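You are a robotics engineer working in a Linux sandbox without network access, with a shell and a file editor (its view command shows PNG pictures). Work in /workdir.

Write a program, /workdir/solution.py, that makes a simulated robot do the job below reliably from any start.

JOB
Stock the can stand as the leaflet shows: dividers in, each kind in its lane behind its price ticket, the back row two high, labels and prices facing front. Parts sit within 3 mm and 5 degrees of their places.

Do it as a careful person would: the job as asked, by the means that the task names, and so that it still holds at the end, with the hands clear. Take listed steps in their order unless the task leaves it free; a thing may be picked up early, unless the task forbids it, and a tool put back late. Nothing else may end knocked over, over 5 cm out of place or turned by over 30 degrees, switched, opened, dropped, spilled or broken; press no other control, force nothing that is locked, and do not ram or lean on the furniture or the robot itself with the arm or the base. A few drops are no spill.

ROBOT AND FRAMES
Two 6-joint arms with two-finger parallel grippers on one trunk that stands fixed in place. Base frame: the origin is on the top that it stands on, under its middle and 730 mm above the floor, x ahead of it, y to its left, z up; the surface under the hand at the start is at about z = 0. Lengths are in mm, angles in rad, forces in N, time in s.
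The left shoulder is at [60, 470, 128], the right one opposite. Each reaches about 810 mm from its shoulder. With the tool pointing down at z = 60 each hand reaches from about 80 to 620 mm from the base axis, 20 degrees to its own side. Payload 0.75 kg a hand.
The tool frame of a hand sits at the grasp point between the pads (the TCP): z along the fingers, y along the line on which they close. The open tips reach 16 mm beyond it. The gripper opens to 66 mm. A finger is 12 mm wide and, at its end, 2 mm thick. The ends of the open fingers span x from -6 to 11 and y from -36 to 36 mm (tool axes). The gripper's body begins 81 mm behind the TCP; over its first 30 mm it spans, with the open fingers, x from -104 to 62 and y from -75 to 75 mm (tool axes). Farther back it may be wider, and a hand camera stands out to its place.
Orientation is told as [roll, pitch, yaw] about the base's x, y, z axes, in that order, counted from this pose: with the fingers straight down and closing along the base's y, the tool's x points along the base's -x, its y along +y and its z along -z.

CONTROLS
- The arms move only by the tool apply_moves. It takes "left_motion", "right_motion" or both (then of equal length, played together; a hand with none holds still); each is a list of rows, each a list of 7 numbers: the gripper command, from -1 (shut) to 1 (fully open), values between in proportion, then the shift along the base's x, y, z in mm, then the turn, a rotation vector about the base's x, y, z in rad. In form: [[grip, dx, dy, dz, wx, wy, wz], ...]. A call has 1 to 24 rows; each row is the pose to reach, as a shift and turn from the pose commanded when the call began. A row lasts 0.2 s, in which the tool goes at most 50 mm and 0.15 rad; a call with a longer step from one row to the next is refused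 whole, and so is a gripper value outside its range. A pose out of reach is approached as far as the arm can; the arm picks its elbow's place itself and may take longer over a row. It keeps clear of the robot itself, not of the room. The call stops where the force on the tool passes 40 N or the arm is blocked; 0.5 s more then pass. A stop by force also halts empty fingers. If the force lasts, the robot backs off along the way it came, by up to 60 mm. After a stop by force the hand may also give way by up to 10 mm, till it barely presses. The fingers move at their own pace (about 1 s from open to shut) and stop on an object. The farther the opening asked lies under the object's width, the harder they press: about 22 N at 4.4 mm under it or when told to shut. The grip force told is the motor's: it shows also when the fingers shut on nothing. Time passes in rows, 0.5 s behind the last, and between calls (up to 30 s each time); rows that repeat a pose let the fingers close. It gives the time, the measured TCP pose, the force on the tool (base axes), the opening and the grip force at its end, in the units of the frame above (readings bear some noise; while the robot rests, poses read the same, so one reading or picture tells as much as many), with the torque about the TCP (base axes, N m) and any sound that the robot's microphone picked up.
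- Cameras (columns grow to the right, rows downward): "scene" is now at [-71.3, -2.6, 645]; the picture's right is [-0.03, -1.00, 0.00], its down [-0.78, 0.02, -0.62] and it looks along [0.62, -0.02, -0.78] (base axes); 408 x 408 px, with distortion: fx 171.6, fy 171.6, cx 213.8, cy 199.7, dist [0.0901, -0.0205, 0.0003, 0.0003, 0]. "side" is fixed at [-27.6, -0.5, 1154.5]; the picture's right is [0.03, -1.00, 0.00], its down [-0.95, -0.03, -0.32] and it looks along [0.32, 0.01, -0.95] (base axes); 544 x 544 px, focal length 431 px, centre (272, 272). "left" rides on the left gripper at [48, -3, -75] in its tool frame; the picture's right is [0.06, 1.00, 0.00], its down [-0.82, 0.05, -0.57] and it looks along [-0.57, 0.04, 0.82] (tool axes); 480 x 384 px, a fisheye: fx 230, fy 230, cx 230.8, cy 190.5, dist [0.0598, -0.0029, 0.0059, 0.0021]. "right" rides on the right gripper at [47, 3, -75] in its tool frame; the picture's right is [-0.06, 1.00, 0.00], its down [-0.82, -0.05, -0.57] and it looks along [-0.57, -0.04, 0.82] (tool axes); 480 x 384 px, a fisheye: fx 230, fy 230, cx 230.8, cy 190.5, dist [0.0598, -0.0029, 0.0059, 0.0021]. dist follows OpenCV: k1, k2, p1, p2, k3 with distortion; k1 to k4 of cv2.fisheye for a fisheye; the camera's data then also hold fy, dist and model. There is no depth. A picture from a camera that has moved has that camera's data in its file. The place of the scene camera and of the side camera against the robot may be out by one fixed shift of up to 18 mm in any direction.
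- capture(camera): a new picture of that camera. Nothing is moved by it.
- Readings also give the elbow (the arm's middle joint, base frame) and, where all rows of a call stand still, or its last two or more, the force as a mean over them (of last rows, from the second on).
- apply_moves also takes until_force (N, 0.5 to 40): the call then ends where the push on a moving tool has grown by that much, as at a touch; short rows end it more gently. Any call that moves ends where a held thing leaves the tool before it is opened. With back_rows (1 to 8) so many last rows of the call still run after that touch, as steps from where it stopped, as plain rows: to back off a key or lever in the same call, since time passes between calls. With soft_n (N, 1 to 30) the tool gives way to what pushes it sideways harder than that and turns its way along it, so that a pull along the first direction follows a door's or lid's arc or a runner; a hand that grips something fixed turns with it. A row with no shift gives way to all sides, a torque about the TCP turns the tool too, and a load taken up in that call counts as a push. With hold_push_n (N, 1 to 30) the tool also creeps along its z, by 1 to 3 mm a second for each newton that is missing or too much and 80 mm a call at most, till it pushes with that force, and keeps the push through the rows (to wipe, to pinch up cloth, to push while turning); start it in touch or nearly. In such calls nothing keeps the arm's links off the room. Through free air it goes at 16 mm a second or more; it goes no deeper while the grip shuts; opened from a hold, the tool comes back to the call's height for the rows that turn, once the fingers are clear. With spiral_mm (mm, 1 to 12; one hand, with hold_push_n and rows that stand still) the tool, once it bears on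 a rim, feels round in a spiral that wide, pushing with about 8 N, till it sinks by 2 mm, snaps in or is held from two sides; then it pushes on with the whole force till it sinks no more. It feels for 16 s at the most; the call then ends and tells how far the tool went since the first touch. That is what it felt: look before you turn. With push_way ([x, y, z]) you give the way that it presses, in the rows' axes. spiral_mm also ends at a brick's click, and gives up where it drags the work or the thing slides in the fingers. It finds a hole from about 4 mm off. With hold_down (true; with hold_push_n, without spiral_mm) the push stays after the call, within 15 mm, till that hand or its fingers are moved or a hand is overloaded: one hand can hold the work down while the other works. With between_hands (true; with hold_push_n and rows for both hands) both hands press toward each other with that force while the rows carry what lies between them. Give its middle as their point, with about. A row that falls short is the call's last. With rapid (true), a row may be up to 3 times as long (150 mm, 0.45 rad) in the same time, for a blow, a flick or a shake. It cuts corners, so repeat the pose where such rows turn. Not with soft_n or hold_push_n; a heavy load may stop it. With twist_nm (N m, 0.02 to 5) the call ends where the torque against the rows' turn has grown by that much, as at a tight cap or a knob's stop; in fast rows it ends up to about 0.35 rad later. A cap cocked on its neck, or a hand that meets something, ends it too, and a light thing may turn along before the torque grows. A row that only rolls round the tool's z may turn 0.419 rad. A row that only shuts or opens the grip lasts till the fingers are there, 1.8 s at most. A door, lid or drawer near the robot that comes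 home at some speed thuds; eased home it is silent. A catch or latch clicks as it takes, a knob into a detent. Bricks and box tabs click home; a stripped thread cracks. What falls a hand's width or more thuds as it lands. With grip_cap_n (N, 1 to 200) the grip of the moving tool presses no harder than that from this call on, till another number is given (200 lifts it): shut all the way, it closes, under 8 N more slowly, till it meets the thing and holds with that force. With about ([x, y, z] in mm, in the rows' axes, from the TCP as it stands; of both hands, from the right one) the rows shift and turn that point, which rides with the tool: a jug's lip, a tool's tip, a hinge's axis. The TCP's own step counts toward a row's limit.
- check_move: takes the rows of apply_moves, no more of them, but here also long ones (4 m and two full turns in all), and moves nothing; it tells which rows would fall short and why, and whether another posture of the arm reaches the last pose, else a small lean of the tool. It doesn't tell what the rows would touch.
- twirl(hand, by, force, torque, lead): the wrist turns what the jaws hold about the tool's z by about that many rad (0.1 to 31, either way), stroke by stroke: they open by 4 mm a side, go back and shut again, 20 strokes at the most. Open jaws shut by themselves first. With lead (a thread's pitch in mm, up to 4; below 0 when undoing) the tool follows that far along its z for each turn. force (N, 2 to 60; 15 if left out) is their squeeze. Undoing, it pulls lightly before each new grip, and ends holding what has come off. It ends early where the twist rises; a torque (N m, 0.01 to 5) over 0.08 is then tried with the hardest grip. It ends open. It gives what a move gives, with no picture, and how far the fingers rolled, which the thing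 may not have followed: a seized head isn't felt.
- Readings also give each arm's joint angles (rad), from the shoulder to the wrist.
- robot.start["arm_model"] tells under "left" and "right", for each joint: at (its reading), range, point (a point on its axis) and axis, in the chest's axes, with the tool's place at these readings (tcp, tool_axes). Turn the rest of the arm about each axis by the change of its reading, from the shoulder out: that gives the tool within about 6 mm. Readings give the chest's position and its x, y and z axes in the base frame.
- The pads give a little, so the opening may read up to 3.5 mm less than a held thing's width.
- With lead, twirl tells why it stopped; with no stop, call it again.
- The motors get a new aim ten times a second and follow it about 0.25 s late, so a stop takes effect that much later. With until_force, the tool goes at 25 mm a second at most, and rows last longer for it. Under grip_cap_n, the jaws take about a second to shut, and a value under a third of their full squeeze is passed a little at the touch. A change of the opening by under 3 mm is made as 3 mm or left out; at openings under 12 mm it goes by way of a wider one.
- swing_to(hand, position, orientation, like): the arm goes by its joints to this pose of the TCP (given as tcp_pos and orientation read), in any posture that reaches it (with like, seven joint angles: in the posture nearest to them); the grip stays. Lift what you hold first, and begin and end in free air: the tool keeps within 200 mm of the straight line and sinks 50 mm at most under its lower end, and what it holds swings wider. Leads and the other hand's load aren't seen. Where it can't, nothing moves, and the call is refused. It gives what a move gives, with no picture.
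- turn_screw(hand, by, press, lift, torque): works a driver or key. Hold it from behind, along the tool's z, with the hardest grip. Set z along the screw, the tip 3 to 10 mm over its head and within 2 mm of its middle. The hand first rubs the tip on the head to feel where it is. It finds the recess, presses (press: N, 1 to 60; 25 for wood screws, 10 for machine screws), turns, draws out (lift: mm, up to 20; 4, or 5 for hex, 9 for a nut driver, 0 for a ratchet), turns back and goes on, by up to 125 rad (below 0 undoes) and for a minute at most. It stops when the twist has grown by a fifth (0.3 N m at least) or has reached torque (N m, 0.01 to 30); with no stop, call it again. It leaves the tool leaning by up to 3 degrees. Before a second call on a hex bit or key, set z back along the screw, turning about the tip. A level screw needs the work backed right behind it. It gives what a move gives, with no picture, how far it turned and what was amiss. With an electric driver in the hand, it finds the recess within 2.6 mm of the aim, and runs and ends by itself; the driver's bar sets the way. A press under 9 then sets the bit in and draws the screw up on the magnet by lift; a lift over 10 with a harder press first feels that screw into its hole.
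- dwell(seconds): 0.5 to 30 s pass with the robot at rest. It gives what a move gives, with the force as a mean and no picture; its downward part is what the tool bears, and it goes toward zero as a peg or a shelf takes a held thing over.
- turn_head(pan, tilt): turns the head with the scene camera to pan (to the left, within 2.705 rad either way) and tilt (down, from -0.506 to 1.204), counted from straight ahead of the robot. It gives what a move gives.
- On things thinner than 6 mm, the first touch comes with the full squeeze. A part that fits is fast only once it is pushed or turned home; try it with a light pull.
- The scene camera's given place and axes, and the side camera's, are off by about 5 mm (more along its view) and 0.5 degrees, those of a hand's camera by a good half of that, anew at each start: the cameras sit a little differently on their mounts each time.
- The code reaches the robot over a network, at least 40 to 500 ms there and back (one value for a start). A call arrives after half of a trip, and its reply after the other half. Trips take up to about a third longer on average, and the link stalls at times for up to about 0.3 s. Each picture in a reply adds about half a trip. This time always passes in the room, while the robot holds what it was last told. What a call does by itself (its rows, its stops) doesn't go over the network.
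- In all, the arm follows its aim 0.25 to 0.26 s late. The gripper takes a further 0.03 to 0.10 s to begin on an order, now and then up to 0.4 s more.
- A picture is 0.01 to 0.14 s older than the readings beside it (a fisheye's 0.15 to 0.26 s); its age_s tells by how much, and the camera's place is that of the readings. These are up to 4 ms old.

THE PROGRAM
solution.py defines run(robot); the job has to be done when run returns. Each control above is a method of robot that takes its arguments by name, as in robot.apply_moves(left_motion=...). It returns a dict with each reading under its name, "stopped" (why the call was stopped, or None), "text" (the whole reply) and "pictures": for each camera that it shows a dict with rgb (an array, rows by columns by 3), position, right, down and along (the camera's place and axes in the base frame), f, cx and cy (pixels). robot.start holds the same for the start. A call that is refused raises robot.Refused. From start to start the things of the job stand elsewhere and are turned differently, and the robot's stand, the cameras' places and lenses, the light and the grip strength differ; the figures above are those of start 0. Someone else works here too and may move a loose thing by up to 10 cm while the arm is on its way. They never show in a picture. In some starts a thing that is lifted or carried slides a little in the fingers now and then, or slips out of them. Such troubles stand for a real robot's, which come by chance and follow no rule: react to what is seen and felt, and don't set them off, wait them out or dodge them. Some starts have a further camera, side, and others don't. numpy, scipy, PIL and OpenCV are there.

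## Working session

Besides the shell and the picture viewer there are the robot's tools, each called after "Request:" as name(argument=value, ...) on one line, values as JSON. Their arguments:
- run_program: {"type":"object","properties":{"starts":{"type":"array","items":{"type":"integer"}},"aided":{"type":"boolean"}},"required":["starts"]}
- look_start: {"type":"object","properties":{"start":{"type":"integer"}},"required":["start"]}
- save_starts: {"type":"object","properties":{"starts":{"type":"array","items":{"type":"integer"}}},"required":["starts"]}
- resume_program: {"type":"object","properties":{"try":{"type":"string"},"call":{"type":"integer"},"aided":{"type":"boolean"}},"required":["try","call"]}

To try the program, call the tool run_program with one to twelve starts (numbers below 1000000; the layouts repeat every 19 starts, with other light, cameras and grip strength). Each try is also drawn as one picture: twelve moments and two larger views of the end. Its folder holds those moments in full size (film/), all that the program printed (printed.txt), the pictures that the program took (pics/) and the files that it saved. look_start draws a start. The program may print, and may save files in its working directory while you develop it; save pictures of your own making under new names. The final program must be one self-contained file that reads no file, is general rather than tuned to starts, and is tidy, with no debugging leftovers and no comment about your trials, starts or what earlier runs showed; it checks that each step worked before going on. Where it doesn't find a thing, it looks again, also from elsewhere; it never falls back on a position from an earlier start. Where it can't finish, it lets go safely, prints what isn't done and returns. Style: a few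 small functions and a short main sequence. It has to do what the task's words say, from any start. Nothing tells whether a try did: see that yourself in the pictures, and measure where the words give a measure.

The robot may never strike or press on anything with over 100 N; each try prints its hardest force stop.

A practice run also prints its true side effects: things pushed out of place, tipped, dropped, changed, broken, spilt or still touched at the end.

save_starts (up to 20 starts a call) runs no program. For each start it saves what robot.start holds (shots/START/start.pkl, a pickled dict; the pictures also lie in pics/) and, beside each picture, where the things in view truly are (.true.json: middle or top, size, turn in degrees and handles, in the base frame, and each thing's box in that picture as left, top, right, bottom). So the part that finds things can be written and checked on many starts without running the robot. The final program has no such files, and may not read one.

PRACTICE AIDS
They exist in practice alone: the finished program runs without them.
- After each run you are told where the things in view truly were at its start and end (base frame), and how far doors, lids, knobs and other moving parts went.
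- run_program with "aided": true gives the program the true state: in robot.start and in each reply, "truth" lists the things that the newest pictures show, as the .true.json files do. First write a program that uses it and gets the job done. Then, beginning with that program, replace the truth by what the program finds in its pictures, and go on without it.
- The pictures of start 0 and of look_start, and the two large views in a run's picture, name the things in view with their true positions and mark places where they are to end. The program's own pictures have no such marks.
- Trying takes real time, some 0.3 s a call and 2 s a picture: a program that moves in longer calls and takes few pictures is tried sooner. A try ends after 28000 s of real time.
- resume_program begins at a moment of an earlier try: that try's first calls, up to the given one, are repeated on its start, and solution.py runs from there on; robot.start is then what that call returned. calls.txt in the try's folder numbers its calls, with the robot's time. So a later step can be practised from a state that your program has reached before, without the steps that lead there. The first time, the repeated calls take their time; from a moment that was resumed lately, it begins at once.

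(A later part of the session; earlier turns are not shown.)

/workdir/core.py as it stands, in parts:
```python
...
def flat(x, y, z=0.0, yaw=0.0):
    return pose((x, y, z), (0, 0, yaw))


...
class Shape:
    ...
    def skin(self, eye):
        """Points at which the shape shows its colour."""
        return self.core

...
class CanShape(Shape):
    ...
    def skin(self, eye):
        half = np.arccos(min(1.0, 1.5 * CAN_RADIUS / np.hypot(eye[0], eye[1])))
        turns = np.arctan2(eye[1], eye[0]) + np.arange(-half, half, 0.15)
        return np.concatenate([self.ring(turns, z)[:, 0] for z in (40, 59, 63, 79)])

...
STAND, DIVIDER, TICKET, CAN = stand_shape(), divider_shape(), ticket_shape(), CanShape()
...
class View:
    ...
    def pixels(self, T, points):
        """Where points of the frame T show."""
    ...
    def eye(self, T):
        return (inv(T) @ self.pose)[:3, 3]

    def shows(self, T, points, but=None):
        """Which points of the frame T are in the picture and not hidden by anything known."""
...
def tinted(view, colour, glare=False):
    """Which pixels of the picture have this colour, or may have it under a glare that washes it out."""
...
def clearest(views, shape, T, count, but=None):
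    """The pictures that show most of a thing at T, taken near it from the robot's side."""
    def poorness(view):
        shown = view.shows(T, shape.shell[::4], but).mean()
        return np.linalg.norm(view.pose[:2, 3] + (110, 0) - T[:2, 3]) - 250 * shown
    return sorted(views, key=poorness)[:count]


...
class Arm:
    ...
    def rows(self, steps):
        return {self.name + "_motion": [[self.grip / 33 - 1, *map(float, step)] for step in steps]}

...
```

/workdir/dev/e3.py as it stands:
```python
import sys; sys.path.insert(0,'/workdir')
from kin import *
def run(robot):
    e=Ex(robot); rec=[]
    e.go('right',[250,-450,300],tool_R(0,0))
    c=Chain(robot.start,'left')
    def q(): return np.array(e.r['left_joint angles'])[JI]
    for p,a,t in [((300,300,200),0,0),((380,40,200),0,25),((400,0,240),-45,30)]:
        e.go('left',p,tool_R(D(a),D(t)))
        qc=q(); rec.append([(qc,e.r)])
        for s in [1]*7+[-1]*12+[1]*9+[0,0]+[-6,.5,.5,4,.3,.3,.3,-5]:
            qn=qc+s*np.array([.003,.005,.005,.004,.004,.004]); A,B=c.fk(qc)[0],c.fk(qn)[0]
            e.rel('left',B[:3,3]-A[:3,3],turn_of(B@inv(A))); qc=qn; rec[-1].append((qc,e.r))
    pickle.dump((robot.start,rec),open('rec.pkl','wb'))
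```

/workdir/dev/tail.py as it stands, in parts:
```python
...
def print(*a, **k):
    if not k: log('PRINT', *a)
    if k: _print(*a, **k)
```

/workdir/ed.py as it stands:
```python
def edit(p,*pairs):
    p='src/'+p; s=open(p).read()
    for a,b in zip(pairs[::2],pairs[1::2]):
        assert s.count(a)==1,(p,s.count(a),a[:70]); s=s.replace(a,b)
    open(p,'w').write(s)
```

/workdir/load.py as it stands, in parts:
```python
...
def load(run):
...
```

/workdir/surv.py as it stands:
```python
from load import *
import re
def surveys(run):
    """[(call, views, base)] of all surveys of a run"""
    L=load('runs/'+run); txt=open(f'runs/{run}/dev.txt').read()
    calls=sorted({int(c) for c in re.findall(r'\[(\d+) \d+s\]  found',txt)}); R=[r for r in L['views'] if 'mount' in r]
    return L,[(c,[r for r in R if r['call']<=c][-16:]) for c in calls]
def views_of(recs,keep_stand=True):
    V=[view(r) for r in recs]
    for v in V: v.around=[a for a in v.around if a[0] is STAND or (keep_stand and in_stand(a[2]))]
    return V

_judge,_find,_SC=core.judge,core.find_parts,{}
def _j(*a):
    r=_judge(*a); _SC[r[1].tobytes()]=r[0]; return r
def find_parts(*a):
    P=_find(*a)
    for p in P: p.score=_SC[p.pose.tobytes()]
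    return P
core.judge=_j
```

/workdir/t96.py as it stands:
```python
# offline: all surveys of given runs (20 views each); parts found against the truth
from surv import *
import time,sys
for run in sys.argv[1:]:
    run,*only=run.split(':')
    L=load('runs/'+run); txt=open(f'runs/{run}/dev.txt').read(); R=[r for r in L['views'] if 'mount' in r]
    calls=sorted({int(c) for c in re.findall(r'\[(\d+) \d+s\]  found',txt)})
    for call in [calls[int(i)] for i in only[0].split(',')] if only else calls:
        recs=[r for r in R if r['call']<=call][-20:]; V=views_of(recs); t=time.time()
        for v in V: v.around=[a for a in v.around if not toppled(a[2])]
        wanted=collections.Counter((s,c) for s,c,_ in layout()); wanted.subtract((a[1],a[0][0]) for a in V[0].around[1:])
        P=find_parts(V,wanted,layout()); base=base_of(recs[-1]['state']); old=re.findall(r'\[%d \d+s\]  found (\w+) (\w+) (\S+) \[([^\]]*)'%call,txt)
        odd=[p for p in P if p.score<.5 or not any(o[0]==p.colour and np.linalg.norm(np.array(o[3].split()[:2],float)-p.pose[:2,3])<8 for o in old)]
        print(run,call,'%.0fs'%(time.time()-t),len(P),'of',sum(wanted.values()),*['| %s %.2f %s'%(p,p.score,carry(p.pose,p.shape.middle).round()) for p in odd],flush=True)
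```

```bash
cd /workdir
cat > t99.py <<'E'
from surv import *
run='034_start79'; L=load('runs/'+run); R=[r for r in L['views'] if 'mount' in r]; rows=[]
for call in 566,61:
    V=views_of([r for r in R if r['call']<=call][-20:]); T=flat(132,-410.5,5) if call>61 else flat(50,-405,5); ims=[]
    for v in clearest(V,CAN,T,6):
        pts=CAN.skin(v.eye(T)); u,w=v.pixels(T,pts[v.shows(T,pts)]).round().astype(int).T
        if len(u): print(call,v.rec['call'],len(u),'hue',np.percentile(v.hsv[0][w,u],[10,50,90]),'sat',np.percentile(v.hsv[1][w,u]*100,[10,50,90]),'val',np.percentile(v.hsv[2][w,u]*100,[10,50,90]))
        c=v.pixels(T,CAN.middle).round().astype(int); im=np.pad(v.rgb[...,::-1],((60,60),(60,60),(0,0)))[c[1]:c[1]+120,c[0]:c[0]+120][::-1,::-1]
        ims.append(cv2.resize(im,None,fx=2,fy=2,interpolation=cv2.INTER_CUBIC))
    rows.append(np.hstack(ims))
cv2.imwrite('v/a.png',np.vstack(rows))
E
python3 t99.py
```

```text
566 562 56 hue [38.3 49.2 63.3] sat [25.7 35.4 42.1] val [25.2 33.8 53.8]
566 564 72 hue [38.7 52.5 65.7] sat [20.7 26.5 33.7] val [27.5 36.7 48.7]
566 566 76 hue [ 40.4  48.9 240.5] sat [ 8.3 19.7 26.4] val [37.6 44.1 77. ]
566 558 76 hue [ 57.5 104.8 120.7] sat [30.9 54.2 62.7] val [27.5 36.7 65.7]
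566 556 16 hue [39.  66.5 91. ] sat [42.9 53.8 73.8] val [16.2 19.9 29. ]
61 59 60 hue [22.1 43.9 49.3] sat [ 8.6 34.7 41.5] val [30.2 38.8 66. ]
61 61 72 hue [37.7 48.5 60. ] sat [18.8 25.7 33.1] val [30.1 40.3 52. ]
61 51 76 hue [ 48.8 101.6 115.6] sat [36.4 59.2 66.2] val [23.3 32.2 58.8]
61 53 72 hue [ 54.4 111.8 122.3] sat [33.9 56.8 64.3] val [27.4 46.8 70.6]
61 43 65 hue [ 66.5  94.7 226.4] sat [ 5.3 52.7 66.9] val [19.6 25.1 64.5]
```

View /workdir/v/a.png

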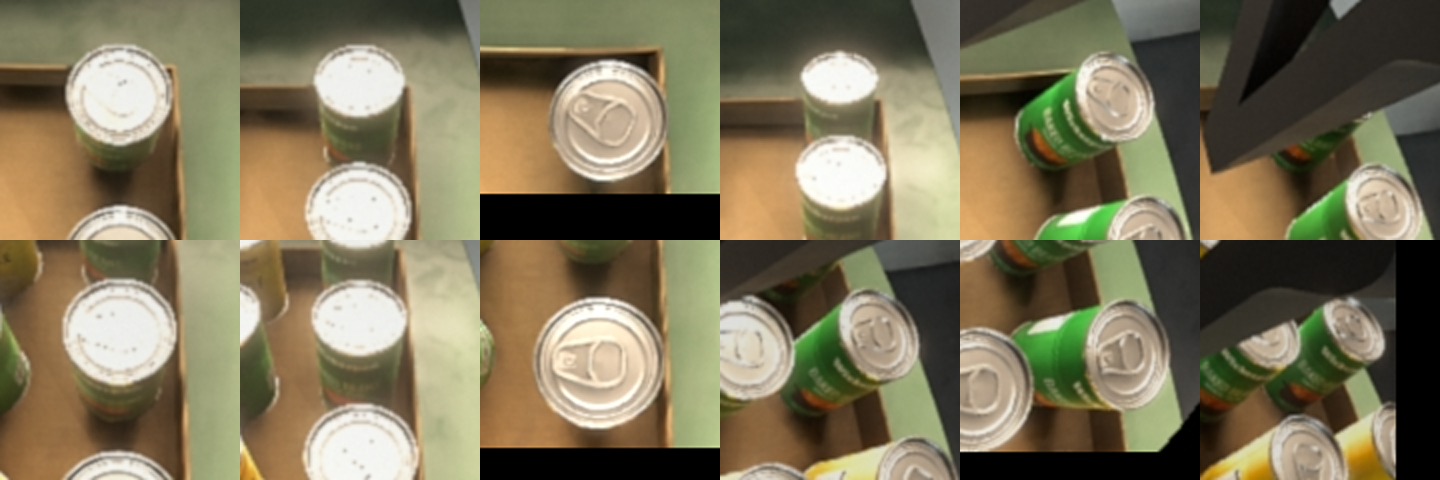

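```bash
cd /workdir && cat build.sh && wc -l src/*.py && cat src/35_finding.py
```

```text
#!/bin/bash
# build.sh [dev main files]: no argument = final program
cd /workdir; cat src/*.py > core.py
if [ $# = 0 ]; then cp core.py solution.py; else cat core.py dev/tail.py "$@" > solution.py; fi
python3 -c "import ast;ast.parse(open('/workdir/solution.py').read())" && python3 -c "import core"
  125 src/10_geometry.py
  216 src/20_shapes.py
  163 src/30_vision.py
  178 src/35_finding.py
   40 src/36_inks.py
   61 src/37_labels.py
  220 src/40_arm.py
  113 src/50_scene.py
  215 src/60_planning.py
  311 src/70_skills.py
  149 src/80_job.py
 1791 total


# ---------------------------------------------------------------- finding the parts

HUES = {"red": (-14, 15, 0.38), "yellow": (38, 60, 0.5), "green": (60, 145, 0.28), "blue": (203, 248, 0.25)}
ACROSS_CELL = np.arange(-9, 10, 3)
HOLDERS = [(TRAY, CAN, 1, (166, 83)), (TRAY, CAN, -1, (166, 83)),
           (DIVIDER_RACK, DIVIDER, 0, (56, 0)), (TICKET_RACK, TICKET, 0, (120, 0))]
ASKEW = doubt(4.0, (4.5, 4.5, 0.05), pose(CAN.middle))
AXES = [flat(0, 0, 0, yaw) @ pose(turn=(0, tilt, 0)) for tilt in np.arange(0, 91, 15) * DEG
        for yaw in np.linspace(0, 2 * np.pi, 1 + int(23 * np.sin(tilt)), endpoint=False)]


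def tinted(view, colour, glare=False):
    """Which pixels of the picture have this colour, or may have it under a glare that washes it out."""
    hue, saturation, value = view.hsv
    if colour == "white":
        return (saturation < 0.2) & (value > 0.2)
    low, high, least = HUES[colour]
    if glare:
        return ((hue - low + 12) % 360 < high - low + 24) & (saturation > least / 2) & (value > 0.07) | (value > 0.93)
    return ((hue - low) % 360 < high - low) & (saturation > least) & (value > 0.07)


def tint_counts(view, shape, colour, T, but=None):
    """At how many of its points a thing at T shows this colour (washed out: a third), and how many are visible."""
    points = shape.skin(view.eye(T))
    u, v = view.pixels(T, points[view.shows(T, points, but)]).round().astype(int).T
    return np.array([(2 * tinted(view, colour)[v, u].sum() + tinted(view, colour, True)[v, u].sum()) / 3, len(u)])


def tint_share(views, shape, colour, T, but=None):
    hits, count = sum(tint_counts(view, shape, colour, T, but) for view in views)
    return hits / (count + 5)


def readings(views, maps, points):
    """What a map of each picture holds at each point; not a number where the picture does not show the point."""
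    values = []
    for view, image in zip(views, maps):
        u, v = np.clip(view.pixels(np.eye(4), points).round().astype(int), 0, np.array(image.shape[::-1]) - 1).T
        seen = np.linalg.norm(points - view.pose[:3, 3], axis=1) < 480
        seen[seen] = view.shows(np.eye(4), points[seen])
        values.append(np.where(seen, image[v, u], np.nan))
    return np.array(values)


def best_met(views, shape, spots, rests, steps):
    """Each resting pose at each spot, after the step that best brings its outline onto edges; the best first."""
    found = []
    for spot in spots:
        near = clearest(views, shape, spot @ rests[0], 3)
        for T in spot @ rests:
            scores = np.mean([edge_scores(view, shape, T, steps, None, 2.0) for view in near], 0)
            found.append((scores.max(), T @ pose(*steps[scores.argmax()].reshape(2, 3))))
    return [T for score, T in sorted(found, key=lambda one: -one[0]) if score > 0.015]


def standing_poses(views, shape, colour, glare=False):
    """Poses, best first, at which a part may stand in a tray or a rack or on the table."""
    foot, yaws, turns = (4, [0], [0]) if shape is CAN else (7, range(-45, 46, 15), range(-6, 7, 3))
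    hearts = np.mgrid[-260:380:6, -640:560:6, foot:foot + 1].reshape(3, -1).T + shape.heart
    hearts = hearts[BOUNDS.distance(hearts) > 15]
    to_colour = [cv2.distanceTransform(np.uint8(~tinted(view, colour, glare)), cv2.DIST_L2, 3) for view in views]
    scales = [np.linalg.norm(hearts - view.pose[:3, 3], axis=1) / view.focal[0] for view in views]
    misses = readings(views, to_colour, hearts) * scales
    yes, no = (misses < shape.girth).sum(0), (misses >= shape.girth).sum(0)
    cells = np.unique((hearts[(yes >= 2) & (3 * no <= yes), :2] / 20).round(), axis=0) * 20
    steps = np.array([(x, y, 0, 0, 0, turn * DEG) for x in ACROSS_CELL for y in ACROSS_CELL for turn in turns])
    return best_met(views, shape, [flat(*cell) for cell in cells], [flat(0, 0, foot, yaw * DEG) for yaw in yaws], steps)


def coloured_spots(views, colour):
    """Points with room for a can around which the pictures show most of this colour; less will do in a deep pocket."""
    points = np.mgrid[-260:380:10, -640:560:10, 27:200:10].reshape(3, -1).T
    for _, shape, T, _ in views[0].around + [(None, BOUNDS, np.eye(4), 0)]:
        points = points[shape.distance(carry(inv(T), points)) > 20]
    votes = readings(views, [cv2.GaussianBlur(np.float32(tinted(view, colour)), (0, 0), 13) for view in views], points)
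    agreed, spots = np.nansum(votes, 0) / (np.isfinite(votes).sum(0) + 1.5), []
    for _, _, place in layout()[-12:-4]:
        agreed[np.linalg.norm(points - carry(place, CAN.middle), axis=1) < 12] *= 3
    for _ in range(15):
        spots.append(points[agreed.argmax()])
        agreed *= np.interp(np.linalg.norm(points - spots[-1], axis=1), (20, 22, 70, 100), (0, 0.8, 0.8, 1))
    return spots


def fallen_poses(views, shape, colour):
    """Poses, best first, at which a can may have come to rest after a fall: at any height, and leaning any way."""
    if shape is not CAN:
        return []
    coarse = np.mgrid[-18:19:6, -18:19:6, -18:19:6, :1, :1, :1].reshape(6, -1).T
    fine = np.random.default_rng(0).multivariate_normal(np.zeros(6), ASKEW, 1000)
    poses = best_met(views, CAN, map(pose, coloured_spots(views, colour)), AXES @ pose(-CAN.middle), coarse)
    poses = [T for T in poses[:150] if tint_share(clearest(views, CAN, T, 3), CAN, colour, T) > 0.3]
    for count in 50, 25:
        poses = best_met(views, CAN, spaced(poses, count, 5), [np.eye(4)], fine)
    return poses


def clearest(views, shape, T, count, but=None):
    """The pictures that show most of a thing at T, taken near it from the robot's side."""
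    def poorness(view):
        shown = view.shows(T, shape.shell[::4], but).mean()
        return np.linalg.norm(view.pose[:2, 3] + (110, 0) - T[:2, 3]) - 250 * shown
    return sorted(views, key=poorness)[:count]


def judge(views, shape, colour, T, but=None, loose=False):
    """Fits a thing near T in the pictures: its pose, and how well outline and colour bear it out."""
    upright = pose(turn=six(inv(T))[3:])
    spread = doubt((2.5, 2.5, 1.0), (0.5, 0.5, 0.1 if shape is CAN else 2.5), upright)
    if loose:
        spread = ASKEW
    fits = [locate(view, shape, T, spread, but, draws=200 * (shape is TICKET)) for view in views]
    firmness = sum(fit.firmness for fit in fits) + np.linalg.inv(spread)
    step = np.linalg.solve(firmness, sum(fit.firmness @ six(inv(T) @ fit.pose) for fit in fits))
    T = T @ pose(step[:3], step[3:])
    fits = [locate(view, shape, T, spread / 9, but) for view in views]
    support = sum(fit.support * fit.amount for fit in fits) / (sum(fit.amount for fit in fits) + 10)
    return support * min(1.0, tint_share(views, shape, colour, T, but) / 0.45), T


class Part:
    def __init__(self, shape, colour, T):
        self.shape, self.colour, self.pose = shape, colour, T
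        self.placed = self.missing = False

    def __str__(self):
        return f"{self.colour} {self.shape.name}"


def overlaps(views, shape, T, slack=0):
    """Whether a thing at T would lie within something that the pictures are known to show."""
    points = carry(T, shape.shell * 0.8 + 0.2 * np.array(shape.heart))
    return any(other.distance(carry(inv(P), points)).min() < (0 if other is STAND else 5) - slack
               for _, other, P, _ in views[0].around)


def find_parts(views, wanted, hints):
    """Up to so many parts of each shape and colour; the surest come first and hide what is behind them."""
    parts, wanted = [], dict(wanted)
    hints = [(*hint, False) for hint in hints]
    washed_out = functools.partial(standing_poses, glare=True)
    for least, search in (0.5, standing_poses), (0.5, fallen_poses), (0.42, washed_out), (0.36, None):
        for (shape, colour), count in wanted.items():
            poses = spaced(search(views, shape, colour), 8 + 5 * count, 9) if count and search else []
            hints += [(shape, colour, T, search is fallen_poses) for T in poses]
        hints = [hint for hint in hints if wanted[hint[:2]] and not overlaps(views, hint[0], hint[2], 9 * hint[3])]
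        judged = [(*judge(clearest(views, shape, T, 4), shape, colour, T, None, loose), shape, colour, loose)
                  for shape, colour, T, loose in hints]
        for score, T, shape, colour, loose in sorted(judged, key=lambda one: -one[0]):
            if score > least and wanted[shape, colour] and not overlaps(views, shape, T, 5 * loose):
                parts.append(Part(shape, colour, T))
                wanted[shape, colour] -= 1
                for view in views:
                    view.around = view.around + [(parts[-1], shape, T, 1.0)]
    return parts


def find_holders(parts):
    """The trays and racks, told by the parts that stand in them in rows of the right extent."""
    holders = []
    for holder, shape, side, extent in HOLDERS:
        spots = [part.pose[:2, 3] for part in parts if part.shape is shape and side * part.pose[1, 3] >= 0]
        middle, size, angle = cv2.minAreaRect(np.float32(spots).reshape(-1, 2))
        if np.abs(np.sort(size)[::-1] - extent).max() < 12:
            holders.append((holder, flat(*middle, 0, (angle + 90 * (size[1] > size[0])) * DEG)))
    return holders


def spaced(poses, count, distance):
    """The first poses of a list that lie some distance from each other."""
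    kept = []
    for T in poses:
        if len(kept) < count and all(np.linalg.norm(T[:3, 3] - U[:3, 3]) > distance for U in kept):
            kept.append(T)
    return kept
```

```bash
cd /workdir && cat src/30_vision.py src/37_labels.py
```

```text
# ---------------------------------------------------------------- fitting shapes to pictures

class View:
    """A picture, its lens, its camera's pose, and the things known to stand in the way."""

    def __init__(self, picture, white=1.0):
        self.rgb = picture["rgb"]
        self.pose = frame(picture["position"], [picture["right"], picture["down"], picture["along"]])
        self.fisheye = picture.get("model") == "fisheye"
        self.dist = np.concatenate([picture.get("dist", []), np.zeros(4)])
        self.focal = np.array([picture["f"], picture.get("fy", picture["f"])])
        self.centre = np.array([picture["cx"], picture["cy"]]) - 0.5
        smooth = cv2.GaussianBlur(np.float32(self.rgb / white), (0, 0), 0.7)
        self.hsv = cv2.split(cv2.cvtColor(smooth / 255, cv2.COLOR_RGB2HSV))
        log = np.log(smooth + 40)
        red, green, blue = log.transpose(2, 0, 1)
        self.tones = np.dstack([log.mean(2), 0.7 * (red - green), 0.7 * (blue - (red + green) / 2)])
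        self.in_hand, self.around, self.edge_maps = [], [], {}

    def pixels(self, T, points):
        """Where points of the frame T show."""
        local = (inv(self.pose) @ T).astype(np.float32)
        x, y, z = local[:3, :3] @ np.float32(points).reshape(-1, 3).T + local[:3, 3:]
        off, k = np.sqrt(x * x + y * y) + 1e-6, self.dist.tolist()
        t = np.arctan2(off, z) if self.fisheye else np.minimum(off / np.maximum(z, 1e-3), 1.9)
        tt = t * t
        bent = t / off * (1 + tt * (k[0] + tt * (k[1] + self.fisheye * tt * (k[2] + tt * k[3]))))
        return (np.stack([x * bent, y * bent], -1) * self.focal + self.centre).reshape(*np.shape(points)[:-1], 2)

    def inside(self, uv):
        framed = np.all((uv > 4) & (uv < np.array(self.rgb.shape[1::-1]) - 5), -1)
        return framed & (np.linalg.norm(uv - self.centre, axis=-1) < (250 if self.fisheye else 999))

    def eye(self, T):
        return (inv(T) @ self.pose)[:3, 3]

    def shows(self, T, points, but=None):
        """Which points of the frame T are in the picture and not hidden by anything known."""
        seen = self.inside(self.pixels(T, points))
        blocks = self.around + [(key, shape, self.pose @ P, grow) for key, shape, P, grow in self.in_hand]
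        for key, shape, P, grow in blocks:
            if key is not but:
                seen[seen] = ~shape.hides(self.eye(P), carry(inv(P) @ T, points[seen]), grow)
        return seen

    def edge_map(self, blur):
        """Strength of the edges across each of eight directions, less its local level."""
        if blur not in self.edge_maps:
            gx, gy = (cv2.Sobel(self.tones, cv2.CV_32F, i, 1 - i, scale=1 / 8) for i in (1, 0))
            maps = []
            for c, s in [(float(np.cos(a)), float(np.sin(a))) for a in np.arange(8) * np.pi / 8]:
                across, along = ((gx * c + gy * s) ** 2).sum(2), ((gy * c - gx * s) ** 2).sum(2)
                strength = np.maximum(across - 2 * along, 0) / (across + 0.03 ** 2)
                maps.append(cv2.GaussianBlur(strength, (0, 0), blur) - cv2.GaussianBlur(strength, (0, 0), 3 * blur + 1))
            self.edge_maps[blur] = np.array(maps)
        return self.edge_maps[blur]


def sample(image, uv):
    uv = uv.astype(np.float32)
    return cv2.remap(image, uv[..., 0], uv[..., 1], cv2.INTER_LINEAR, borderMode=cv2.BORDER_REPLICATE)


def outline(view, shape, T, but):
    """The shape's visible edge samples: points, pixels, unit normals, darker side, weight."""
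    samples = shape.edges(view.eye(T))
    points, along, dark = samples[view.shows(T, samples[:, 0], but)].transpose(1, 0, 2)
    uv = view.pixels(T, points)
    tangent = (view.pixels(T, points + 0.1 * along) - uv) * 10
    length = np.linalg.norm(tangent, axis=1) + 1e-9
    normal = tangent[:, ::-1] * (-1, 1) / length[:, None]
    darker = np.sign(((view.pixels(T, points + dark) - uv) * normal).sum(1).round(3))
    return points, uv, normal, darker, np.minimum(length / 4, 1)


def edge_peaks(view, uv, normal, darker, reach, vivid):
    """Offsets, strengths and darker sides of the picture's edges along each normal."""
    steps = np.arange(-reach - 2, reach + 3.0)
    line = uv[:, None] + steps[:, None] * normal[:, None]
    profile = sum(sample(view.tones, line + k * normal[:, None, ::-1] * (1, -1)) for k in (-1.5, 0, 1.5)) / 3
    slope = (profile[:, 2:] - profile[:, :-2]) / 2
    depth = np.hypot(profile[..., 1], profile[..., 2]) if vivid else -profile[..., 0]
    signed = np.maximum(darker[:, None] * (depth[:, 2:] - depth[:, :-2]) / 2, 0)
    rise = np.where(darker[:, None] == 0, np.linalg.norm(slope, axis=2), signed)
    a, b, c = rise[:, :-2], rise[:, 1:-1], rise[:, 2:]
    peak = (b > a) & (b >= c)
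    offset = steps[2:-2] + peak * 0.5 * (a - c) / np.minimum(a - 2 * b + c, -1e-9)
    return offset, peak * b ** 2 / (b ** 2 + 0.03 ** 2), -np.tanh(slope[:, 1:-1, 0] / 0.15)


class Fit:
    """A shape's pose in a picture, the share of its outline found there, and how firmly that fixes it."""

    def __init__(self, T, support=0.0, amount=0.0, firmness=np.zeros((6, 6))):
        self.pose, self.support, self.amount, self.firmness = T, support, amount, firmness


def refine(view, shape, start, prior, spread, but, reaches):
    """Draws the shape's outline onto the nearest edges of the picture, weighed against the prior pose.

    Bright things look a little larger than they are; that glow is fitted as a seventh unknown.
    """
    T, pull = start, block_diag(np.linalg.inv(spread), 1 / 0.4 ** 2)
    for reach in reaches:
        points, uv, normal, darker, weight = outline(view, shape, T, but)
        if len(points) < 8:
            return Fit(start)
        offset, strength, glow = edge_peaks(view, uv, normal, darker, reach, shape.vivid)
        flow = np.stack([((view.pixels(T @ pose(e[:3], e[3:]), points) - uv) * normal).sum(1) / e.sum()
                         for e in np.diag([0.2] * 3 + [0.002] * 3)], 1)
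        away, step = np.append(six(inv(prior) @ T), -0.15), np.append(np.zeros(6), 0.15)
        for width in np.geomspace(reach / 2, max(reach / 6, 0.6), 6):
            match = strength * np.exp(-0.5 * ((offset - glow * step[6] - (flow @ step[:6])[:, None]) / width) ** 2)
            found = match.sum(1) + 1e-9
            trust = weight * found / (found + 0.15) / (2 * width) ** 2
            rows = np.column_stack([flow, (match * glow).sum(1) / found])
            normals = rows.T @ (rows * trust[:, None])
            step = np.linalg.solve(normals + pull, rows.T @ (trust * (match * offset).sum(1) / found) - pull @ away)
        T = T @ pose(step[:3], step[3:6])
    firmness = normals[:6, :6] - np.outer(normals[6, :6], normals[6, :6]) / (normals + pull)[6, 6]
    return Fit(T, np.minimum(found, 1) @ weight / weight.sum(), weight.sum(), firmness)


def edge_scores(view, shape, T, steps, but, blur):
    """How well the shape's outline meets edges after each of many small steps (shift, turn) from T."""
    points, _, normal, _, weight = outline(view, shape, T, but)
    if weight.sum() < 4:
        return np.zeros(len(steps))
    some = np.searchsorted(np.cumsum(weight), np.linspace(0.01, 0.99, min(90, len(points))) * weight.sum())
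    way = np.round(np.arctan2(normal[some, 1], normal[some, 0]) * 8 / np.pi).astype(int) % 8
    turns = Rotation.from_rotvec(steps[:, 3:]).as_matrix()
    uv = view.pixels(T, points[some] @ turns.transpose(0, 2, 1) + steps[:, None, :3])
    u, v = np.clip(uv.round().astype(int), 0, np.array(view.rgb.shape[1::-1]) - 1).transpose(2, 0, 1)
    return view.edge_map(blur)[way, v, u].mean(1)


def locate(view, shape, prior, spread, but=None, draws=0):
    """The best fit of a shape near a prior pose; with draws, that many poses of the spread are tried first."""
    starts = [prior]
    if draws:
        steps = np.random.default_rng(0).multivariate_normal(np.zeros(6), spread, draws)
        best = np.argsort(-edge_scores(view, shape, prior, steps, but, 2.0 if view.fisheye else 1.0))[:6]
        starts += [prior @ pose(step[:3], step[3:]) for step in steps[best]]
    reaches = (8, 4, 3) if view.fisheye else (3, 2)
    fits = [refine(view, shape, start, prior, spread, but, reaches) for start in starts]
    return max(fits, key=lambda fit: fit.support - 0.002 * oddness(prior, fit.pose, spread))


def relocate(view, shape, prior, spread, wide, but, good=0.55):
    """Fits a shape near its prior pose; where that is not good, also much farther from it."""
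    fit = locate(view, shape, prior, spread, but, draws=600)
    if fit.support < good:
        far = locate(view, shape, prior, wide, but, draws=6000)
        if far.support > max(0.42, fit.support + 0.1):
            return far
    return fit


def oddness(prior, T, spread):
    away = six(inv(prior) @ T)
    return away @ np.linalg.solve(spread, away)

BANDS = (68, 77), (46, 55), (22, 34)
BLANK_BAND = 60, 64
NEARBY = np.exp(-0.5 * (wrap(TURNS[:, None] - TURNS) / (20 * DEG)) ** 2)


def label_bands(view, T, but):
    """Brightness and paleness against the blank label, and their weights, by band and by degree around a can."""
    outward = -np.stack([np.cos(TURNS), np.sin(TURNS), 0 * TURNS], 1)
    levels, weights = [], []
    for low, high in BANDS + (BLANK_BAND,):
        points = outward * LABEL_RADIUS + np.linspace(low, high, 9)[:, None, None] * (0, 0, 1)
        sight = view.eye(T) - points[4]
        distance = np.linalg.norm(sight, axis=1)
        facing = np.maximum((sight * outward).sum(1) / distance - 0.2, 0)
        seen = view.shows(T, points[[0, -1]].reshape(-1, 3), but).reshape(2, -1).all(0)
        tones = sample(view.tones, view.pixels(T, points))
        levels.append([tones[..., 0].mean(0), np.hypot(tones[..., 1], tones[..., 2]).mean(0)])
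        weights.append(seen * facing * (150 / distance) ** 2)
    bright, vivid = np.transpose(levels, (1, 0, 2))
    levels = np.vstack([bright[:-1] - bright[-1], 1 - vivid[:-1] / (vivid[-1] + 0.05)])
    return levels, np.vstack(weights[:-1] * 2) * (weights[-1] > 0)


def label_match(views, part, T):
    """How well the pictures match the label of a can at T, for each turn about its axis."""
    ink = np.array([np.interp(TURNS, TURNS[::3], list(map(int, row)), period=2 * np.pi) for row in LABELS[part.colour]])
    turned = np.array([np.roll(ink, shift, 1) for shift in range(-180, 180)])
    both, seen, known = np.zeros(360), 0.25, 1e-6
    for view in views:
        level, weight = label_bands(view, T, part)
        if weight.any():
            level, model = (x - np.tensordot(x * weight, NEARBY, 1) / (weight @ NEARBY + 1e-9) for x in (level, turned))
            both, seen = both + (weight * level * model).sum((1, 2)), seen + (weight * (level ** 2 + 0.0004)).sum()
            known = known + (weight * (model ** 2 + 0.05)).sum((1, 2))
    return both / np.sqrt(seen * known)


def label_turn(views, part, T, expected=True):
    """By how much a can is turned beyond the pose T; it takes more to overrule a pose that is 'expected'."""
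    match = label_match(views, part, T) + (0.2 * (np.abs(TURNS) < 10 * DEG) if expected else 0.07 * np.cos(TURNS))
    return TURNS[match.argmax()] if match.max() > 0.56 or not expected else 0.0


def right_way_up(views, part, T):
    """How strongly the pictures say that a can's top is the end that T takes for it, where its blank band is."""
    ring, busy = np.array([CAN.ring(TURNS, z)[:, 0] for z in (62, 64, 66)]), []
    for view in clearest(views, CAN, T, 5, part):
        sight = view.eye(T) - ring[1]
        seen = (sight * ring[1])[:, :2].sum(1) > 0.35 * LABEL_RADIUS * np.linalg.norm(sight, axis=1)
        seen &= view.shows(T, ring[1], part)
        tones = sample(view.tones, view.pixels(T, ring))
        busy += list(np.linalg.norm(tones - np.roll(tones, 20, 1), axis=2).mean(0)[seen & np.roll(seen, 20)])
    return 2 * label_match(views, part, T).max() - np.log(np.mean(busy + [0.1]))


def oriented(views, part):
    """A can's pose with its top end and its front where the label shows them; an upright can is seldom upside down."""
    T, flipped = part.pose, part.pose @ END_OVER_END
    if right_way_up(views, part, flipped) > right_way_up(views, part, T) + 0.35 * (not toppled(T)):
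        return flipped
    return T @ flat(0, 0, 0, label_turn(views, part, T, expected=False))
```

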